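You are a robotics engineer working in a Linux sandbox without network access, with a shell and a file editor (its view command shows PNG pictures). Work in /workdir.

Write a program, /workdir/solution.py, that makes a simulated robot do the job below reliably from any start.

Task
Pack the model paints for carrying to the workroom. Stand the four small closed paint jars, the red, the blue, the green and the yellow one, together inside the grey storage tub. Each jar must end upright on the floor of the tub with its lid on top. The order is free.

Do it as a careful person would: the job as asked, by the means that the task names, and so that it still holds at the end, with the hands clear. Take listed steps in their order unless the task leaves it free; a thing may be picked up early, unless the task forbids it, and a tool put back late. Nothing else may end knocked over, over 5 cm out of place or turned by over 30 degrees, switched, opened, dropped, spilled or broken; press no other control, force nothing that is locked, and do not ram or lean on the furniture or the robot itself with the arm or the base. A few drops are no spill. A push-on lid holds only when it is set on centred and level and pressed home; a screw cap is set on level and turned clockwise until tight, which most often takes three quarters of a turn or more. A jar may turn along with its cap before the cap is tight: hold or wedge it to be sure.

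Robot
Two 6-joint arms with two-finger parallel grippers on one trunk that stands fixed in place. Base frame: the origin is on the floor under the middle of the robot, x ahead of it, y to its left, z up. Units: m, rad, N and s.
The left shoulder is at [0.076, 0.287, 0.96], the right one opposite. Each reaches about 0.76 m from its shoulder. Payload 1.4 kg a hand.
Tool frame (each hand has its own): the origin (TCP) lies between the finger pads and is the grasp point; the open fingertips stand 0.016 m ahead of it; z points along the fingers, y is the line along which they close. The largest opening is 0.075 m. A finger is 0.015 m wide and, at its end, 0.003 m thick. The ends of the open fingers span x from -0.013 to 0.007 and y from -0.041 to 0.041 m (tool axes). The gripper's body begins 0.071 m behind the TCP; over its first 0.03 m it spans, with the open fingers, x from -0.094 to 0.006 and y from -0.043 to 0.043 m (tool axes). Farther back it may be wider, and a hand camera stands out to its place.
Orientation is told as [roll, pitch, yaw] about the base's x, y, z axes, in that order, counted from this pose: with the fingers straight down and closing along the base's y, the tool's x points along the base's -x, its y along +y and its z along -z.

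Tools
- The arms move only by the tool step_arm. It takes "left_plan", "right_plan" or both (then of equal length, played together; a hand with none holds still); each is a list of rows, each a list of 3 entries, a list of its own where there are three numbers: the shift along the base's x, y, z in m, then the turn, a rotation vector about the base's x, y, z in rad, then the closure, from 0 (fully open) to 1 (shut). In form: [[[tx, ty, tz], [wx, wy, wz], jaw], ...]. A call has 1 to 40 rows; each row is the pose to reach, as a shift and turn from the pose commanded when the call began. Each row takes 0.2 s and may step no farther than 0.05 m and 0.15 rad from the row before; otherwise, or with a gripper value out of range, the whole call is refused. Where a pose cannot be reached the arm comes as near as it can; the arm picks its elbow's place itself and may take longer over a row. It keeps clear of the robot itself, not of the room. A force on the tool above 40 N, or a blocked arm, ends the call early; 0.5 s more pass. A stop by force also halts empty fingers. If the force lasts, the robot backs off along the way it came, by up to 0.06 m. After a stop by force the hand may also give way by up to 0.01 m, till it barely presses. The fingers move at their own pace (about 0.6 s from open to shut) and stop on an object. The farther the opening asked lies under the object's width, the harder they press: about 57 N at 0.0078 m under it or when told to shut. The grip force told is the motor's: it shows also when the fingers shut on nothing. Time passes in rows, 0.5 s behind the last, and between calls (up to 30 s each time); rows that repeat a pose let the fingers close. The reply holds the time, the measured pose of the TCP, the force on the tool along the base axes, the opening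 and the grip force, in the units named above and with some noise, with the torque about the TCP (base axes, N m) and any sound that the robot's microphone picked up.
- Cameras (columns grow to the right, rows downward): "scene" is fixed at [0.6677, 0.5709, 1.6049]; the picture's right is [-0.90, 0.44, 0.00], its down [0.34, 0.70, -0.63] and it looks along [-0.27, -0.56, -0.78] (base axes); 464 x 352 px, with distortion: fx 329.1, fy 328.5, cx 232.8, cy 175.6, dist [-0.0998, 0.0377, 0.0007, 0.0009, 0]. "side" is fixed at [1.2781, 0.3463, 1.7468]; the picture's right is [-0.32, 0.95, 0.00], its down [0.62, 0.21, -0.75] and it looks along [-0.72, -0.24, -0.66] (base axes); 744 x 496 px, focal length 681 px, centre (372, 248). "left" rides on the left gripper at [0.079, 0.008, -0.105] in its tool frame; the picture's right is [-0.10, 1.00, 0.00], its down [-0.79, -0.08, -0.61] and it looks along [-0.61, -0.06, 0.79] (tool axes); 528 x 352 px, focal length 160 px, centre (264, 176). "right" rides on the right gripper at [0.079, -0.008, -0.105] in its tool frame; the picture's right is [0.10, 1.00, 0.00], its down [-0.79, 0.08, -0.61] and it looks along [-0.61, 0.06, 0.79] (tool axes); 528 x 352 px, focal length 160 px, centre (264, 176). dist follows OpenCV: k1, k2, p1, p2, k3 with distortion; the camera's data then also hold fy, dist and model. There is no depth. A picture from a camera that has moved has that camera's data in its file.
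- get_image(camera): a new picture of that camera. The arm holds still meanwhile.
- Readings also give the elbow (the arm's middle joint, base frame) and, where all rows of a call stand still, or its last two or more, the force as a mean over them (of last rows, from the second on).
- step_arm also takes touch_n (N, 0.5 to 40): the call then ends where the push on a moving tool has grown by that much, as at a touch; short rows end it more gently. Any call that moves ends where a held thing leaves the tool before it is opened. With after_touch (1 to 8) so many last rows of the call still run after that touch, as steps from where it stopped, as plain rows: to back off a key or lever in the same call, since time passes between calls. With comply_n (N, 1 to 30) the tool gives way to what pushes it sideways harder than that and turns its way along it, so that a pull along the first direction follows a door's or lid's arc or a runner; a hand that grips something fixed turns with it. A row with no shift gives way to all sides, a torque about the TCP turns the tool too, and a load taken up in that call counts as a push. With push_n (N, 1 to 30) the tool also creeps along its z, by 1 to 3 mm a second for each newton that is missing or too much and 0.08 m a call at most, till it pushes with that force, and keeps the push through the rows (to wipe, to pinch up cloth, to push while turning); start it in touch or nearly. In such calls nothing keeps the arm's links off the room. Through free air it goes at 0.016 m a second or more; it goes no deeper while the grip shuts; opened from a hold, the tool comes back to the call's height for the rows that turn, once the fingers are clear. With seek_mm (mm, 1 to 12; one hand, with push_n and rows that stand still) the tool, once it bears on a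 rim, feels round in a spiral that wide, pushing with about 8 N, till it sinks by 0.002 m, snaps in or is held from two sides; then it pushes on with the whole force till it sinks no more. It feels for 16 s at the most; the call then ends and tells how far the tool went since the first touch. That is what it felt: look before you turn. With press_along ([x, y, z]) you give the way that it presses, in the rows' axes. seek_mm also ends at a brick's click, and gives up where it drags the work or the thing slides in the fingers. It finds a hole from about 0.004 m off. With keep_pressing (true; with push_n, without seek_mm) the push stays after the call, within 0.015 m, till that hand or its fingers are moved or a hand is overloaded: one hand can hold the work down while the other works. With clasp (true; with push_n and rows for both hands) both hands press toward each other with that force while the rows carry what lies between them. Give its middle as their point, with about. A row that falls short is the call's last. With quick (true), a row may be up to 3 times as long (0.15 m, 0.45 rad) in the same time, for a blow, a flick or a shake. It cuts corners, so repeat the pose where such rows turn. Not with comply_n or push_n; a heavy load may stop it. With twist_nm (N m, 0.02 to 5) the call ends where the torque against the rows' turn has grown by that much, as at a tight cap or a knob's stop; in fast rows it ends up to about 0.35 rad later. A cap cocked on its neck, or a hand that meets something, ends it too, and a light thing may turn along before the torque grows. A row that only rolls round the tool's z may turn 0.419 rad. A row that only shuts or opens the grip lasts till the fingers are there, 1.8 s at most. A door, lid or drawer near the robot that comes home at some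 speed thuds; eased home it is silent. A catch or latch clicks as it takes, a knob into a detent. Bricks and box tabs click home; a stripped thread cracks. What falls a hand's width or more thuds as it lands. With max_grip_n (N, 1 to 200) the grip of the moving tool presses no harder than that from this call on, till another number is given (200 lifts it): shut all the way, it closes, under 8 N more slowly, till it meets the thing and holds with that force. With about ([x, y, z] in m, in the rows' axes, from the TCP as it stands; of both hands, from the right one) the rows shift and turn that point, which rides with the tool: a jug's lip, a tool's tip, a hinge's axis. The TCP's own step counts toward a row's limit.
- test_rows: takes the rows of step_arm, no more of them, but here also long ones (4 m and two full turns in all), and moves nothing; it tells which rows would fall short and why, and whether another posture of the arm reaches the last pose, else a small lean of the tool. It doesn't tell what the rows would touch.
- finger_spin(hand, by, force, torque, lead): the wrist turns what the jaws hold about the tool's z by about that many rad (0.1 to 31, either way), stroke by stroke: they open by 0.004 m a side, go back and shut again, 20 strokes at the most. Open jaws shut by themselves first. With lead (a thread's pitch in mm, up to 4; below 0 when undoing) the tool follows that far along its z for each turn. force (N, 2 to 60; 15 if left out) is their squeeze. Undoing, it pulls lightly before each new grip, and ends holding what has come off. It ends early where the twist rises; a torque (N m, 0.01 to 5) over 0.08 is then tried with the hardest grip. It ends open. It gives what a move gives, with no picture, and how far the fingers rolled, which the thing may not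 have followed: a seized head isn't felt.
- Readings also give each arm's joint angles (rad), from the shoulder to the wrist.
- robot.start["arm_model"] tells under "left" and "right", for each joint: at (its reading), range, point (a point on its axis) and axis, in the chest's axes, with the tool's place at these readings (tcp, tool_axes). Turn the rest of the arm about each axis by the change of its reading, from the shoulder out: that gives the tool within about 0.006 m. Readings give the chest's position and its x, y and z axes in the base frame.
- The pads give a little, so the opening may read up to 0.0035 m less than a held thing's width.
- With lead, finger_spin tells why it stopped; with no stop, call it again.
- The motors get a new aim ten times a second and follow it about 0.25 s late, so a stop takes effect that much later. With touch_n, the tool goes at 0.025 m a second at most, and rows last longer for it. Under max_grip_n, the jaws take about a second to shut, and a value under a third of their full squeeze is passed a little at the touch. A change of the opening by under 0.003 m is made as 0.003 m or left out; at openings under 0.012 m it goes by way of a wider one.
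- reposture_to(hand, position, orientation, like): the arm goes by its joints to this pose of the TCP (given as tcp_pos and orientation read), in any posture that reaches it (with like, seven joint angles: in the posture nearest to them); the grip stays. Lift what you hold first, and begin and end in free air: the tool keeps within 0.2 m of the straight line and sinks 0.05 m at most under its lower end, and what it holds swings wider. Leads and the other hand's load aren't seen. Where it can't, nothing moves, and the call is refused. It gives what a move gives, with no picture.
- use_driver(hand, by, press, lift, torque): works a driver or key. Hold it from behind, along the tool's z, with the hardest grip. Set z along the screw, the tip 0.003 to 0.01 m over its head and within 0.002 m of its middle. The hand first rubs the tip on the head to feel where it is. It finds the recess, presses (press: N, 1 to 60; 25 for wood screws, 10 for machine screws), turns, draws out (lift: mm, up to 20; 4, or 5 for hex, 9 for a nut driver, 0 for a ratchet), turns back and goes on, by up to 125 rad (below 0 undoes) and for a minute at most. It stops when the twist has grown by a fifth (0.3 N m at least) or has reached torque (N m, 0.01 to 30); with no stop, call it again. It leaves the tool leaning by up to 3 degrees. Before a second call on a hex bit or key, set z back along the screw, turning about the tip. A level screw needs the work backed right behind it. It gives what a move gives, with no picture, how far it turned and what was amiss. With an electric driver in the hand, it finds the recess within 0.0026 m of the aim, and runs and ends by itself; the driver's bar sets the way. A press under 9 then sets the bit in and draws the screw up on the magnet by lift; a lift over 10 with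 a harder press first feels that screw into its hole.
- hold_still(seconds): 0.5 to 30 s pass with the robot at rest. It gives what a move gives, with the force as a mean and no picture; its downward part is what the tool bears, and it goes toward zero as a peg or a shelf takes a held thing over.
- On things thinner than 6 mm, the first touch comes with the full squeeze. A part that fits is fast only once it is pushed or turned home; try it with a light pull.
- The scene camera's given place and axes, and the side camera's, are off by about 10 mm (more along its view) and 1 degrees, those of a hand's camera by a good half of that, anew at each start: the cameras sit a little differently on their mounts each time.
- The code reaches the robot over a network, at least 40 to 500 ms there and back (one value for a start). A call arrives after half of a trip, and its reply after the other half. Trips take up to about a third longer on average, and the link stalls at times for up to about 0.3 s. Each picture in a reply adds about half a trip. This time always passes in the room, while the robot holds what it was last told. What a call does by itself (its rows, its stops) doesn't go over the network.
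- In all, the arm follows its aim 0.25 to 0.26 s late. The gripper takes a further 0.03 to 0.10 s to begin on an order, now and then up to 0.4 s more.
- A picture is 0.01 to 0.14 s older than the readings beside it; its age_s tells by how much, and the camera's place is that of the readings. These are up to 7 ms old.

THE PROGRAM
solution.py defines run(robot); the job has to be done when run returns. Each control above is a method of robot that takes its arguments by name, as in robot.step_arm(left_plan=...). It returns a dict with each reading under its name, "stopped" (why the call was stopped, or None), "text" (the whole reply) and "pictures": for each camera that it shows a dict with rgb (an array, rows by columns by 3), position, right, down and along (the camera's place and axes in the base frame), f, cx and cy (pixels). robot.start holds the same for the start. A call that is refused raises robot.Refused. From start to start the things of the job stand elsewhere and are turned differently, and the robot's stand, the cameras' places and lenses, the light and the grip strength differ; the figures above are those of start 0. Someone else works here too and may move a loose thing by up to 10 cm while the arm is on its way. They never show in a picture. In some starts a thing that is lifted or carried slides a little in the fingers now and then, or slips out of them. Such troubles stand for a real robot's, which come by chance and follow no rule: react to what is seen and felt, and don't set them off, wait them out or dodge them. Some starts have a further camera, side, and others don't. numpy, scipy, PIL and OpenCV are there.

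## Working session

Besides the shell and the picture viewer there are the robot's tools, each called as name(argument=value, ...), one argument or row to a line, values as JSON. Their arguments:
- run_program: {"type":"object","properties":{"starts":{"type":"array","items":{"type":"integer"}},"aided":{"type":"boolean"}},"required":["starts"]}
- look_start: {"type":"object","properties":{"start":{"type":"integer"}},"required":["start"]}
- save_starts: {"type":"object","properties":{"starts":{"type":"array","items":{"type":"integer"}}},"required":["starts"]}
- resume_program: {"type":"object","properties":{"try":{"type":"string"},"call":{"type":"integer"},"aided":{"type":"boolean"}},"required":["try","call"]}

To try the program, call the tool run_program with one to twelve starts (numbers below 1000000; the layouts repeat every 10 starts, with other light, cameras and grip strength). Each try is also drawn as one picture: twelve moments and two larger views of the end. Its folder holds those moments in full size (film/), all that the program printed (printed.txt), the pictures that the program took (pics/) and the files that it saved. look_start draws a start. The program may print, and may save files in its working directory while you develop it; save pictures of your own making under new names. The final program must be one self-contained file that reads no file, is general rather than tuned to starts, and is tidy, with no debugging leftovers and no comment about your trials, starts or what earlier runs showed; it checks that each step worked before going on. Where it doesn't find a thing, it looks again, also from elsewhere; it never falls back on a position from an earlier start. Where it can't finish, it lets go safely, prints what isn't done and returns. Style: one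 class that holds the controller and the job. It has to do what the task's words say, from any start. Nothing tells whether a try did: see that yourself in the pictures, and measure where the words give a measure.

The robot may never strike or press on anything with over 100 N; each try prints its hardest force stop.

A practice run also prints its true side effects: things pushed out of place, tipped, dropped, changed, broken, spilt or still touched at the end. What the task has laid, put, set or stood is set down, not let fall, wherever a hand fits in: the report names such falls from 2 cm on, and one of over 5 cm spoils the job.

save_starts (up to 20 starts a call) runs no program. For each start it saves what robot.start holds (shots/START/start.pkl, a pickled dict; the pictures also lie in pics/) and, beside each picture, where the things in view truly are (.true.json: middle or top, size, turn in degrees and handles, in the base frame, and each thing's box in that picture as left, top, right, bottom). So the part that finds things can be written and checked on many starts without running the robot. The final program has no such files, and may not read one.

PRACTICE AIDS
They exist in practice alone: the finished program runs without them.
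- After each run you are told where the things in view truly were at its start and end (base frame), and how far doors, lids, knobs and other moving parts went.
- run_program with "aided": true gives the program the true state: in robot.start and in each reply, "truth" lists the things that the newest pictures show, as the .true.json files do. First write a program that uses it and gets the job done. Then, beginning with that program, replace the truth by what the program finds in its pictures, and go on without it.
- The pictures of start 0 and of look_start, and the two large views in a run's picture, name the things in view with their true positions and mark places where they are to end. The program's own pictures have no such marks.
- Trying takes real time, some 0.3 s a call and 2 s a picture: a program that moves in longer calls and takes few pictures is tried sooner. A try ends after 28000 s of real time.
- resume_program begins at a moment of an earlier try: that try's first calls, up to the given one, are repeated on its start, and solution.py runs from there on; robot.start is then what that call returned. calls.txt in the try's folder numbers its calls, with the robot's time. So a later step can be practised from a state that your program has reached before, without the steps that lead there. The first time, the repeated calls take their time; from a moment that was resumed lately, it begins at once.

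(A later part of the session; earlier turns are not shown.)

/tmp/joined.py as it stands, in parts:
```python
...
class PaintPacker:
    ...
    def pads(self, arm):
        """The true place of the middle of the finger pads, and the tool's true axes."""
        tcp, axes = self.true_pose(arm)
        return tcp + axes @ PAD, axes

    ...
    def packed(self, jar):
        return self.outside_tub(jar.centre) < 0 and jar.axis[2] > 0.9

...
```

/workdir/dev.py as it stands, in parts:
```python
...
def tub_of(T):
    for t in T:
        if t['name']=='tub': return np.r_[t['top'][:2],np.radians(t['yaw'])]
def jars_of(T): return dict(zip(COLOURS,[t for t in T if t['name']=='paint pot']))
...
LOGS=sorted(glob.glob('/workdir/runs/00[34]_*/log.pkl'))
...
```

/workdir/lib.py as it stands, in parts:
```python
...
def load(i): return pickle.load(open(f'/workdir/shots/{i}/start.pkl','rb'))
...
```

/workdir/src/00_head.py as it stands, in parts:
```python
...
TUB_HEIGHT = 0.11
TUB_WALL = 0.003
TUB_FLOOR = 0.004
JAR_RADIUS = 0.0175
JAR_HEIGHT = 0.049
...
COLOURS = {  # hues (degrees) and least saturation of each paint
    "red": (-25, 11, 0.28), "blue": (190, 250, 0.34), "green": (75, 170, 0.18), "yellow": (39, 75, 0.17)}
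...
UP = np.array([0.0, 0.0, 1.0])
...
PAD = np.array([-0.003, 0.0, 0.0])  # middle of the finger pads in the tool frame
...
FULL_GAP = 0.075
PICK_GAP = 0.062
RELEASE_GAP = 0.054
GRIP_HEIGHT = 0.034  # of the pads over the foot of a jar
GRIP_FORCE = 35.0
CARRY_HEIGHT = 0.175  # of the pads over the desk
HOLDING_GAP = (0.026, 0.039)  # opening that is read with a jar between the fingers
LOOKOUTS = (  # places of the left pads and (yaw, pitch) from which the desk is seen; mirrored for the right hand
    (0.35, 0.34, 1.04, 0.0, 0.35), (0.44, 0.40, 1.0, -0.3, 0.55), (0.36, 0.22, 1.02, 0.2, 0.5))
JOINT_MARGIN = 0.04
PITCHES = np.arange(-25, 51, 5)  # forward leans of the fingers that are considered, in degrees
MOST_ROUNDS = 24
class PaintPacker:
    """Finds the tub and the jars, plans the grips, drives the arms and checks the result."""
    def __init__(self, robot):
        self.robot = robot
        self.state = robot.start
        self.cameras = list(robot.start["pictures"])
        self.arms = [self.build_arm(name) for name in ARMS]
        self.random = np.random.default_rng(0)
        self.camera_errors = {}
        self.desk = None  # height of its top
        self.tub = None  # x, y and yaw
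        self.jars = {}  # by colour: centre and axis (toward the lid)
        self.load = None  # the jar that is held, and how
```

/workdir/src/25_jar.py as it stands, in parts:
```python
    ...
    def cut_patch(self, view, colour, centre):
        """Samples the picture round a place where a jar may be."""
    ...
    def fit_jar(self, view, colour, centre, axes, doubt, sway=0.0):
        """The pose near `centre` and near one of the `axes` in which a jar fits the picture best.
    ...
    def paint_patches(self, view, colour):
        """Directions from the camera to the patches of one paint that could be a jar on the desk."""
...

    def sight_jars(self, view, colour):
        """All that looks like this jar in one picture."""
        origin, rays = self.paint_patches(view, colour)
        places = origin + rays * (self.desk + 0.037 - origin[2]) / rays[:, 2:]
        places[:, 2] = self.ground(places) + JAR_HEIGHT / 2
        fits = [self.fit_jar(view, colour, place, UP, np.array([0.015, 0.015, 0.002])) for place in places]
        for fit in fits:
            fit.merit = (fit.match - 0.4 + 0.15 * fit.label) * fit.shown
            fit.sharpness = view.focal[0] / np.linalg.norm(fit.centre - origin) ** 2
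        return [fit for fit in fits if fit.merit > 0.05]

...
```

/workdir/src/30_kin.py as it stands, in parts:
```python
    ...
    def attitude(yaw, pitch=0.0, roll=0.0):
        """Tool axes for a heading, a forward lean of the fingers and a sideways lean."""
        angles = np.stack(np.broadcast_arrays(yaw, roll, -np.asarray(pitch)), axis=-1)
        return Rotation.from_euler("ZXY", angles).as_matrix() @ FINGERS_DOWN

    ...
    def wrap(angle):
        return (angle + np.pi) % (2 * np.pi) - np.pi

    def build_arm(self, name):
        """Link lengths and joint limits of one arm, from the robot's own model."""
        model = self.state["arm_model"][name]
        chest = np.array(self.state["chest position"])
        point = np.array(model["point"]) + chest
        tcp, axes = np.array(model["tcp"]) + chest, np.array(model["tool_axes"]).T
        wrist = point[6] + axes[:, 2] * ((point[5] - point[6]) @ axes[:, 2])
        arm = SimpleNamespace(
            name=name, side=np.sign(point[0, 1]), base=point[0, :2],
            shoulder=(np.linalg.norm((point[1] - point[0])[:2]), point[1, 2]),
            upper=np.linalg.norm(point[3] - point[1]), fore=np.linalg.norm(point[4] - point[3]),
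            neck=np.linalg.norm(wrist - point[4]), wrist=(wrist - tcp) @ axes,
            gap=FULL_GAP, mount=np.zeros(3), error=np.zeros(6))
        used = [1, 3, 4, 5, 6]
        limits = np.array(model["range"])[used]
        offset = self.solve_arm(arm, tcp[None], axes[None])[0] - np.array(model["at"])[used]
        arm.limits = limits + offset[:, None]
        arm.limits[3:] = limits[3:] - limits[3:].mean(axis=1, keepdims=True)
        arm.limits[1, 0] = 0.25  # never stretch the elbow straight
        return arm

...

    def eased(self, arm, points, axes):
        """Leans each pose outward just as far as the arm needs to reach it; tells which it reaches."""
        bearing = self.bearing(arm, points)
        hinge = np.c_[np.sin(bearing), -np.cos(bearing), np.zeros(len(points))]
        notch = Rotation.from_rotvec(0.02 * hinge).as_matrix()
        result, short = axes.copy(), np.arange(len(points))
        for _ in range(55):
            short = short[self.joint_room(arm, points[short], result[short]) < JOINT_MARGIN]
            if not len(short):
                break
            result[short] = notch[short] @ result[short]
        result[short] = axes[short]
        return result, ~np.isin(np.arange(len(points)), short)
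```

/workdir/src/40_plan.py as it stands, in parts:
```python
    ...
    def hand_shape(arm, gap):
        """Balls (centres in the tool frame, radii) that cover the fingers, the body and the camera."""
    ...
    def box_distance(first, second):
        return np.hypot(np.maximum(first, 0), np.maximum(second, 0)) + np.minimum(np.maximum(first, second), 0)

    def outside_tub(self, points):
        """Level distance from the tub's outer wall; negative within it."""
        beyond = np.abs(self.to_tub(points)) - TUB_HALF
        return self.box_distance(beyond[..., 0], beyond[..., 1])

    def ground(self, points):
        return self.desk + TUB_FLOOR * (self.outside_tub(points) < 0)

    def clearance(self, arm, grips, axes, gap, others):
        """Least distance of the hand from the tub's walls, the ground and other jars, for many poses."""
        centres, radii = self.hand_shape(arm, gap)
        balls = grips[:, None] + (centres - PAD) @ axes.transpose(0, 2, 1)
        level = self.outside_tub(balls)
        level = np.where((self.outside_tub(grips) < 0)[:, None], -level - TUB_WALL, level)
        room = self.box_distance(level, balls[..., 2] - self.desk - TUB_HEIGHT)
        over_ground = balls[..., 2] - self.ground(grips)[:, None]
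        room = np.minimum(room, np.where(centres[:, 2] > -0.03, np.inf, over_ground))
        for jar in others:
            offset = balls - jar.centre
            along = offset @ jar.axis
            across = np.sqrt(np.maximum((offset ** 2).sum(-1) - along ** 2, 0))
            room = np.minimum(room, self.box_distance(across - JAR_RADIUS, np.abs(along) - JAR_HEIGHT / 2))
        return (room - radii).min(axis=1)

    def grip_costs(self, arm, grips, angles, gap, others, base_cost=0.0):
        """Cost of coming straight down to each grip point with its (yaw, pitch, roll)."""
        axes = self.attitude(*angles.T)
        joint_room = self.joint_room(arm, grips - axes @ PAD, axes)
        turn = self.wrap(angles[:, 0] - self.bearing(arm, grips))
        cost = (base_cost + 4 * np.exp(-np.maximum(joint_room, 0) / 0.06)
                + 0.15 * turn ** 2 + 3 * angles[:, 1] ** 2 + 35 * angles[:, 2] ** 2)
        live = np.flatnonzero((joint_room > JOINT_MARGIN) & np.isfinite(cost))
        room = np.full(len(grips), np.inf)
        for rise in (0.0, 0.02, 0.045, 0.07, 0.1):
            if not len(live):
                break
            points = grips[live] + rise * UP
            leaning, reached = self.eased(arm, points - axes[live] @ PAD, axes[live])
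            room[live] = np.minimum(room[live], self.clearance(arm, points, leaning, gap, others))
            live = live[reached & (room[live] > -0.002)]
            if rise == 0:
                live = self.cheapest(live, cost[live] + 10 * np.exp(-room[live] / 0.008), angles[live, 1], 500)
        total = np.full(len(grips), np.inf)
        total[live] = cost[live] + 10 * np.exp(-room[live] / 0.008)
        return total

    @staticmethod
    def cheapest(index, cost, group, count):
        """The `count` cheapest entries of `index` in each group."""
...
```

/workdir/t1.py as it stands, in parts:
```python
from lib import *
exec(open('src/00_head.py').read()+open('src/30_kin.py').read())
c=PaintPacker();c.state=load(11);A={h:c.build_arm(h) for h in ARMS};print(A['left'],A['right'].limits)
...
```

View /workdir/view/z.png

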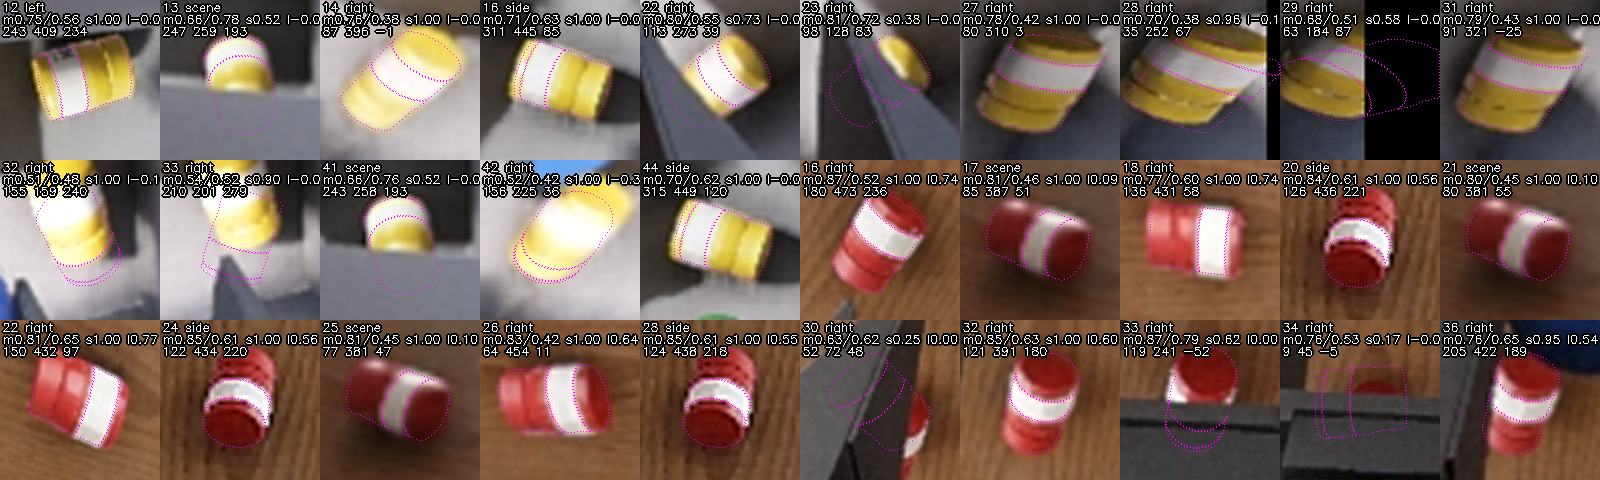

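```bash
cd /workdir && export OMP_NUM_THREADS=1 OPENBLAS_NUM_THREADS=1; cp -r src src_v1; python - <<'E'
s=open('src/25_jar.py').read()
a=s.index('    def sight_jars')
s=s[:a]+'''    def sight_jar(self, view, colour, origin, ray):
        """The jar, standing, lying or on its lid, that best explains the paint seen along a ray."""
        def fit_at(ray, height, axes, sway=0.0):
            place = origin + ray * (self.desk + height - origin[2]) / ray[2]
            centre = np.r_[place[:2], self.ground(place) + self.rest_height(axes[0])]
            return self.fit_jar(view, colour, centre, axes, doubt, sway)

        doubt = np.array([0.015, 0.015, 0.002])
        fit = fit_at(ray, 0.037, [UP])
        if fit.match < 0.8:
            patch = self.cut_patch(view, colour, fit.centre)
            ray = ray + (patch.paint > 0) @ patch.rays
            headings = np.radians(np.arange(0, 360, 12))
            lying = fit_at(ray, JAR_RADIUS, np.c_[np.cos(headings), np.sin(headings), 0 * headings], 0.08)
            fallen = [self.fit_jar(view, colour, lying.centre, way * self.at_rest(lying.axis), doubt, 0.08)
                      for way in (1, -1)]
            fallen = max(fallen + [fit_at(ray, 0.035, [-UP])], key=lambda other: other.value)
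            if fallen.value > fit.value + 90 and fallen.match > fit.match:
                fit = fallen
        distance = np.linalg.norm(fit.centre - origin)
        fit.merit = (fit.match - 0.4 + 0.15 * fit.label) * fit.shown
        fit.sharpness = view.focal[0] / distance ** 2
        fit.clear = distance < 0.36 and fit.shown > 0.75 and fit.match > 0.65
        return fit

    def locate(self, colour, views):
        """Updates where a jar is from these pictures. Tells whether they show it."""
        sightings = []
        for view in views:
            origin, rays = self.paint_patches(view, colour)
            sightings += [fit for fit in (self.sight_jar(view, colour, origin, ray) for ray in rays) if fit.merit > 0.05]
        known = self.jars.get(colour)

        def alike(lead):
            return [fit for fit in sightings if np.linalg.norm(fit.centre - lead.centre) < 0.025]

        def moved(fit):
            return np.linalg.norm(fit.centre - known.centre) if known else np.inf

        def belief(lead):
            return np.linalg.norm([fit.merit for fit in alike(lead)], 4) + np.interp(moved(lead), [0.02, 0.04], [0.15, 0])

        best = max(sightings, key=belief, default=None)
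        if best is None or belief(best) < 0.27:
            return False
        fit = max(alike(best), key=lambda other: other.merit ** 2 * other.sharpness)
        unchanged = moved(fit) < 0.02 and fit.axis @ known.axis > 0.8
        self.note_jar(colour, fit.centre, fit.axis, fit.clear or (unchanged and known.checked))
        return True

    @staticmethod
    def at_rest(axis):
        """The nearest direction of its axis in which a jar can rest."""
        axis = axis * (UP if abs(axis[2]) > 0.7 else 1 - UP)
        return axis / np.linalg.norm(axis)

    @staticmethod
    def rest_height(axis):
        return JAR_HEIGHT / 2 if abs(axis[2]) > 0.7 else JAR_RADIUS

    def note_jar(self, colour, place, axis, checked):
        centre = np.r_[place[:2], self.ground(place) + self.rest_height(axis)]
        self.jars[colour] = SimpleNamespace(colour=colour, centre=centre, axis=self.at_rest(axis), checked=checked)
'''
open('src/25_jar.py','w').write(s)

s=open('src/40_plan.py').read()
a=s.index('    def clearance')
s=s[:a]+'''    def clearance(self, arm, grips, axes, gap, others):
        """Least distance of the hand from the tub's walls, the ground and other jars, for many poses."""
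        if len(grips) > 1000:
            return np.concatenate([self.clearance(arm, grips[first:first + 1000], axes[first:first + 1000], gap, others)
                                   for first in range(0, len(grips), 1000)])
        centres, radii = self.hand_shape(arm, gap)
        balls = grips[:, None] + (centres - PAD) @ axes.transpose(0, 2, 1)
        level = self.outside_tub(balls)
        level = np.where((self.outside_tub(grips) < 0)[:, None], -level - TUB_WALL, level)
        room = self.box_distance(level, balls[..., 2] - self.desk - TUB_HEIGHT)
        over_ground = balls[..., 2] - self.ground(grips)[:, None]
        room = np.minimum(room, np.where(centres[:, 2] > -0.03, np.inf, over_ground))
        for jar in others:
            offset = balls - jar.centre
            along = offset @ jar.axis
            across = np.sqrt(np.maximum(np.einsum("...k,...k", offset, offset) - along ** 2, 0))
            room = np.minimum(room, self.box_distance(across - JAR_RADIUS, np.abs(along) - JAR_HEIGHT / 2))
        return (room - radii).min(axis=1)

    @staticmethod
    def cheapest(cost, group, count=1):
        """Indices of the `count` cheapest entries in each group."""
        order = np.lexsort((cost, group))
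        rank = np.arange(len(order)) - np.searchsorted(group[order], group[order])
        return order[rank < count]

    @staticmethod
    def combinations(*values):
        return np.stack(np.meshgrid(*values, indexing="ij"), axis=-1).reshape(-1, len(values))

    def options(self, arm, grips, angles, gap, others, cost):
        """Those of many grip points and (yaw, pitch, roll) that the hand can come straight down to, with costs."""
        axes = self.attitude(*angles.T)
        joint_room = self.joint_room(arm, grips - axes @ PAD, axes)
        cost = cost + 4 * np.exp(-np.maximum(joint_room, 0) / 0.06) + 3 * angles[:, 1] ** 2 + 10 * angles[:, 2] ** 2
        cost += 0.15 * (angles[:, 0] - self.bearing(arm, grips)) ** 2
        for point, tried in self.setbacks:
            cost += 5 * np.exp(-(((grips - point) / 0.04) ** 2 + ((angles - tried) / 0.4) ** 2).sum(axis=1))
        live = np.flatnonzero(joint_room > JOINT_MARGIN)
        room = np.full(len(grips), np.inf)
        for rise in (0.0, 0.02, 0.045, 0.07, 0.1):
            if not len(live):
                break
            points = grips[live] + rise * UP
            leaning, reached = self.eased(arm, points - axes[live] @ PAD, axes[live])
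            room[live] = np.minimum(room[live], self.clearance(arm, points, leaning, gap, others))
            live = live[reached & (room[live] > -0.002)]
            live = live[self.cheapest(cost[live] + 10 * np.exp(-room[live] / 0.008), angles[live, 1], 500)]
        return SimpleNamespace(grips=grips[live], angles=angles[live], axes=axes[live],
                               cost=cost[live] + 10 * np.exp(-room[live] / 0.008))

    @staticmethod
    def as_held(axis, width):
        """A jar's axis in the tool frame once the pads have squared it up, from its sides or from its ends."""
        axis = axis * ([0, 1, 0] if width == JAR_HEIGHT else [1, 0, 1])
        return axis / (np.linalg.norm(axis, axis=-1, keepdims=True) + 1e-9)

    @staticmethod
    def grip_point(jar, width, roll):
        """Where the pads meet a jar; on a lying one, high enough for the fingertips to clear the ground."""
        if jar.axis[2]:
            return jar.centre + np.outer(np.full_like(roll, GRIP_HEIGHT - JAR_HEIGHT / 2), UP)
        return jar.centre + 0.006 * jar.axis * (width < JAR_HEIGHT) + np.outer(0.003 + 0.03 * np.abs(roll), UP)

    def pick_options(self, arm, jar, width):
        """Ways to grip a jar, each with the axis that the jar then has in the hand."""
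        angles = np.radians(self.combinations(np.arange(-110, 111, 5), PITCHES, [-10, -5, 0, 5, 10]))
        angles[:, 0] += self.bearing(arm, jar.centre)
        axis = jar.axis @ self.attitude(*angles.T)
        skew = ((axis - self.as_held(axis, width)) ** 2).sum(axis=1)
        angles, skew = angles[skew < 0.15], skew[skew < 0.15]
        picks = self.options(arm, self.grip_point(jar, width, angles[:, 2]), angles, width + PICK_PLAY,
                             self.others([jar]), 25 * skew)
        picks.held = self.as_held(jar.axis @ picks.axes, width)
        return picks

    def others(self, jars):
        return [other for other in self.jars.values() if other.colour not in [jar.colour for jar in jars]]

    @staticmethod
    def crowding(spots, neighbours):
        """Cost of standing a jar at each spot for its nearness to these neighbours."""
        distance = np.linalg.norm(spots[:, None, :2] - np.reshape(neighbours, (-1, 3))[:, :2], axis=-1)
        return np.exp((0.062 - distance) / 0.011).sum(axis=1)

    def tub_spots(self):
        x, y, yaw = self.tub
        local = self.combinations(np.linspace(-0.105, 0.105, 13), np.linspace(-0.066, 0.066, 9), [0.0])
        return Rotation.from_euler("z", yaw).apply(local) + [x, y, self.desk + TUB_FLOOR]

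    def desk_spots(self):
        """Spots that are known to be on the desk and free: among the places where jars have stood."""
        places = np.array(list(self.homes.values()))
        toward = np.vstack([places, self.tub[:2]]) - places[:, None]
        toward *= np.minimum(0.05 / (np.linalg.norm(toward, axis=-1, keepdims=True) + 1e-9), 0.5)
        spots = (places[:, None] + toward).reshape(-1, 2)
        return np.c_[spots, np.full(len(spots), self.desk)]

    def place_options(self, arm, spots, pitches, width, upright, others, reserved=()):
        """Ways to stand a jar, or to lay it, at one of the spots."""
        table = self.combinations(np.arange(len(spots)), np.arange(-105, 106, 15), pitches, [-6, 0, 6])
        index, angles = table[:, 0].astype(int), np.radians(table[:, 1:])
        angles[:, 0] += self.bearing(arm, spots)[index]
        grips = spots[index] + (GRIP_HEIGHT if upright else JAR_RADIUS + 0.004) * UP
        crowding = self.crowding(spots, [jar.centre for jar in others] + list(reserved))
        return self.options(arm, grips, angles, width + RELEASE_PLAY, others, crowding[index])

    def resting_costs(self, arm, ways, held, upright):
        """Cost of each way to set down (rows) for each axis that the jar may have in the hand (columns).

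        A jar is laid with its lid toward the arm if possible, since it is then easy to stand up.
        """
        axes = (ways.axes @ held.T).transpose(0, 2, 1)
        tilt = np.abs(np.arccos(np.clip(axes[..., 2], -1, 1)) - (0 if upright else np.pi / 2))
        cost = ways.cost[:, None] + np.where(tilt < 0.28, 35 * tilt ** 2, np.inf)
        if upright:
            return cost
        bearing = self.bearing(arm, ways.grips)[:, None]
        return cost + 3 * np.exp(2 * (axes[..., 0] * np.cos(bearing) + axes[..., 1] * np.sin(bearing)))

    def pair_up(self, arm, jar, width, ways, upright):
        """For each spot, the best plan to pick a jar up and set it down there in one of these ways."""
        picks = self.pick_options(arm, jar, width)
        if not len(picks.cost) or not len(ways.cost):
            return []
        best = self.cheapest(picks.cost, (picks.held * 12).round() @ [1, 100, 10000])
        costs = self.resting_costs(arm, ways, picks.held[best], upright) + picks.cost[best]
        pick, cost = best[costs.argmin(axis=1)], costs.min(axis=1)
        return [SimpleNamespace(jar=jar, arm=arm, width=width, upright=upright, cost=cost[way], reserved=[],
                                angles=picks.angles[pick[way]], pick_cost=picks.cost[pick[way]],
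                                spot=ways.grips[way], spot_angles=ways.angles[way])
                for way in self.cheapest(cost, ways.grips @ [1, 1000, 0]) if np.isfinite(cost[way])]

    def arms_for(self, jar):
        return [arm for arm in self.arms if jar.centre[1] * arm.side > -0.15]

    def share_out(self, waiting):
        """Gives each waiting jar an arm, a way to grip it and a spot, so that all fit into the tub."""
        spots, width = self.tub_spots(), 2 * JAR_RADIUS
        costs, plans, ways = np.full((len(waiting), len(spots)), 100.0), {}, {}
        for row, jar in enumerate(waiting):
            for arm in self.arms_for(jar):
                if arm.name not in ways:
                    ways[arm.name] = self.place_options(arm, spots, PITCHES, width, True, self.others(waiting))
                for plan in self.pair_up(arm, jar, width, ways[arm.name], True):
                    key = row, np.linalg.norm(spots - plan.spot, axis=1).argmin()
                    if plan.cost < costs[key]:
                        costs[key], plans[key] = plan.cost, plan
        near = np.stack([self.crowding(spots, spot) for spot in spots])
        chosen, total = np.zeros((1, 0), int), np.zeros(1)
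        for row in range(len(waiting)):
            grown = total[:, None] + costs[row] + sum(near[column] for column in chosen.T)
            old, new = np.unravel_index(np.argsort(grown, axis=None)[:4000], grown.shape)
            chosen, total = np.c_[chosen[old], new], grown[old, new]
        plans = [plans[key] for key in enumerate(chosen[0]) if key in plans]
        for plan in plans:
            plan.reserved = [other.spot for other in plans if other is not plan]
        return plans

    def detours(self, jar):
        """Plans that put a jar down on the desk, from where it can be gripped better."""
        plans = []
        for width, upright in ((2 * JAR_RADIUS, True), (2 * JAR_RADIUS, False), (JAR_HEIGHT, False)):
            if jar.axis[2] > 0 and not upright or jar.axis[2] and width == JAR_HEIGHT:
                continue
            for arm in self.arms_for(jar):
                ways = self.place_options(arm, self.desk_spots(), PITCHES, width, upright, self.others([jar]))
                stretch = np.maximum(np.linalg.norm(ways.grips[:, :2] - arm.base, axis=1) - 0.4, 0)
                ways.cost += (5 if upright else 9) + 30 * stretch + np.exp((0.08 - self.outside_tub(ways.grips)) / 0.02)
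                plans += self.pair_up(arm, jar, width, ways, upright)
        return plans

    def next_plan(self, waiting):
        """The jar to move next, and how. Fallen jars come first, then those that are easiest to get at."""
        direct, plans = self.share_out(waiting), []
        for jar in waiting:
            choice = [plan for plan in direct if plan.jar is jar]
            if self.homes and (not choice or choice[0].cost > 8):
                choice += self.detours(jar)
            plans += sorted(choice, key=lambda plan: plan.cost)[:1]
        return min(plans, default=None, key=lambda plan: (
            plan.pick_cost + 8 * (plan.jar.axis[2] > 0) + 3 * np.linalg.norm(self.pads(plan.arm)[0][:2] - self.tub[:2])))
'''
open('src/40_plan.py','w').write(s)

s=open('src/00_head.py').read()
s=s.replace('''PICK_GAP = 0.062
RELEASE_GAP = 0.054
''','''PICK_PLAY = 0.026  # by how much the fingers are wider than a jar when they come down on it
RELEASE_PLAY = 0.019  # and when they leave it
''').replace('np.arange(-25, 51, 5)','np.arange(-45, 56, 5)')
s=s.replace('''HOLDING_GAP = (0.026, 0.039)  # opening that is read with a jar between the fingers
''','')
s=s.replace('''        self.jars = {}  # by colour: centre and axis (toward the lid)
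''','''        self.jars = {}  # by colour: centre, axis (toward the lid) and whether it was seen so from close by
        self.homes = {}  # by colour: where the jar first stood on the desk
        self.setbacks = []  # points and angles that the hand could not get to
''')
open('src/00_head.py','w').write(s)
s=open('src/30_kin.py').read()
s=s.replace('gap=FULL_GAP, mount=np.zeros(3), error=np.zeros(6))','gap=FULL_GAP, sag=np.zeros(3), mount=np.zeros(3), error=np.zeros(6))')
s=s.replace('def eased(self, arm, points, axes):','def eased(self, arm, points, axes, margin=JOINT_MARGIN):').replace('result[short]) < JOINT_MARGIN]','result[short]) < margin]')
open('src/30_kin.py','w').write(s)
E
cat > e25.py <<'E'
# planner dry run with a fallen jar
from dev import *
from multiprocessing import Pool
import resource
mode=sys.argv[1]
def go(n):
    rng=np.random.default_rng(n);c=PaintPacker(SimpleNamespace(start=load(n%10)));T=pickle.load(open('/tmp/lay.pkl','rb'))[n%10]
    c.desk=.756;c.tub=tub_of(T)
    for col,t in jars_of(T).items(): c.note_jar(col,np.array(t['centre']),UP,True);c.homes[col]=np.array(t['centre'][:2])
    col=list(COLOURS)[rng.integers(4)];h=rng.uniform(0,7);ax={'desk':np.array([np.cos(h),np.sin(h),0]),'tub':np.array([np.cos(h),np.sin(h),0]),'lid':-UP,'move':UP}[mode]
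    while 1:
        a=rng.uniform(0,7);p=c.jars[col].centre+rng.uniform(.04,.1 if mode=='move' else .06)*np.array([np.cos(a),np.sin(a),0]) if mode!='tub' else np.r_[c.tub[:2]+rng.uniform(-.15,.15,2),0]
        d=c.outside_tub(np.array([p+.02*ax,p-.02*ax]))
        if (d.max()<-.021 if mode=='tub' else d.min()>(.028 if mode=='move' else .018)) and p[0]>.36 and min(np.linalg.norm((p-j.centre)[:2]) for j in c.others([c.jars[col]]))>.05: break
    c.note_jar(col,p,ax,True);out='%d %s %s h%d:'%(n,col[0],p[:2].round(2),np.degrees(c.wrap(h)));t=time.time();mx=0;k=0
    for it in range(9):
        W=[j for j in c.jars.values() if not c.packed(j)]
        if not W: break
        pl=c.next_plan(W)
        if pl is None: break
        held=c.as_held(pl.jar.axis@c.attitude(*pl.angles),pl.width);mx=max(mx,pl.cost);k+=1
        if pl.jar.colour==col or pl.cost>8: out+=' %s%s%s%s(%d>%d c%.0f)'%(pl.jar.colour[0],'T' if c.outside_tub(pl.spot)<0 else 'D','' if pl.upright else '_','E' if pl.width>.04 else '',np.degrees(pl.angles[1]).round(),np.degrees(pl.spot_angles[1]).round(),pl.cost)
        c.note_jar(pl.jar.colour,pl.spot,c.attitude(*pl.spot_angles)@held,True)
    return out+(' FAIL' if W else ''),time.time()-t,resource.getrusage(0).ru_maxrss//1000,mx,k,bool(W)
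if not os.path.exists('/tmp/lay.pkl'):
    lay={}
    for f in LOGS: lay[int(f.split('start')[1].split('/')[0])%10]=pickle.load(open(f,'rb'))[0][2]['truth']
    pickle.dump(lay,open('/tmp/lay.pkl','wb'));sys.exit()
with Pool(2) as p:R=p.map(go,range(int(sys.argv[2])),1)
print('\n'.join(r[0] for r in R if r[5] or r[3]>float(sys.argv[3])));print('time',np.mean([r[1]/r[4] for r in R]),'MB',max(r[2] for r in R),'fails',sum(r[5] for r in R))
E
python e25.py desk 1 0; python e25.py desk 20 0;  python e25.py tub 20 0
```

```text
0 y [0.5  0.39] h108: yT(45>-35 c7)
1 b [ 0.45 -0.24] h21: bD_E(25>0 c12) bT(45>-35 c6)
2 y [0.59 0.37] h119: yT(45>-35 c7)
3 y [0.41 0.28] h94: yT(-30>45 c7)
4 g [0.63 0.38] h-154: gT(45>-35 c9)
5 g [0.47 0.34] h-35: gD_E(0>10 c12) gT(45>-35 c6)
6 b [ 0.55 -0.26] h137: bT(45>-35 c6)
7 y [0.53 0.32] h0: yD_E(-5>5 c11) yT(45>-35 c6)
8 g [0.4  0.26] h35: gT(-30>45 c6)
9 b [ 0.52 -0.31] h115: bD_E(-5>5 c16) bT(45>-35 c7)
10 y [0.5  0.36] h83: yT(-30>45 c7)
11 r [ 0.5  -0.32] h-159: rT(40>-35 c8)
12 g [0.53 0.32] h19: gD_E(-5>0 c12) gT(45>-35 c6)
13 y [0.41 0.29] h-16: yT(-25>50 c7)
14 r [ 0.45 -0.26] h144: rT(45>-35 c9)
15 y [0.51 0.24] h-32: yD_E(5>0 c12) yT(45>-35 c6)
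16 g [0.59 0.23] h172: gT(45>-35 c6)
17 g [0.57 0.27] h64: gT(40>-40 c12)
18 y [0.51 0.19] h-72: yD_E(0>35 c15) yT(45>-35 c10)
19 g [0.56 0.28] h11: gD_E(0>-5 c13) gT(45>-35 c6)
time 1.853096878528595 MB 141 fails 0
0 y [ 0.44 -0.02] h108: yD_E(-10>0 c11) yT(45>-35 c6)
1 b [ 0.52 -0.05] h21: bD_E(45>0 c20) bD_(0>0 c9) bD_(0>0 c9) bD_(0>0 c9) bD_(0>0 c9) bD_(0>0 c9) FAIL
2 y [0.6  0.05] h119: yD_E(40>0 c15) yD_E(0>0 c13) yD_E(0>0 c13) yD_E(0>0 c13) yD_E(0>0 c13) yD_E(0>0 c13) yD_E(0>0 c13) yD_E(0>0 c13) yD_E(0>0 c13) FAIL
3 y [ 0.51 -0.19] h94: yT(-30>45 c7)
4 g [0.56 0.09] h-154: gD_E(5>5 c24) gD_(10>10 c13) gD_(10>10 c13) gD_(10>10 c13) gD_(10>10 c13) gD_(10>10 c13) FAIL
5 g [ 0.58 -0.04] h-35: gD_(-10>-5 c22) gT(45>-35 c6)
6 b [ 0.47 -0.03] h137: bT(45>-35 c6)
7 y [ 0.42 -0.03] h0: yD_E(25>-5 c12) yT(45>-35 c6)
8 g [ 0.46 -0.07] h35: gD_(-5>-5 c14) gT(45>-35 c6)
9 b [ 0.49 -0.04] h115: bD_(0>0 c14) bT(35>-40 c10)
10 y [0.39 0.01] h83: yD_E(-15>0 c11) yT(45>-35 c6)
11 r [ 0.46 -0.06] h-159: rT(45>-35 c11)
12 g [ 0.45 -0.01] h19: gT(-30>50 c12)
13 y [ 0.49 -0.08] h-16: yD_E(-20>0 c12) yT(45>-35 c8)
14 r [0.6  0.07] h144: rD_E(45>35 c17) rT(45>-35 c10)
15 y [ 0.54 -0.05] h-32: yD_(-10>-5 c18) yT(45>-35 c6)
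16 g [0.38 0.05] h172: gD_(-10>-5 c16) gT(45>-35 c8)
17 g [ 0.39 -0.06] h64: gT(45>-35 c6)
18 y [ 0.52 -0.01] h-72: yT(-25>50 c11)
19 g [ 0.48 -0.  ] h11: gD_E(-10>15 c17) gT(45>-35 c7)
time 1.9009303824769126 MB 143 fails 3
```

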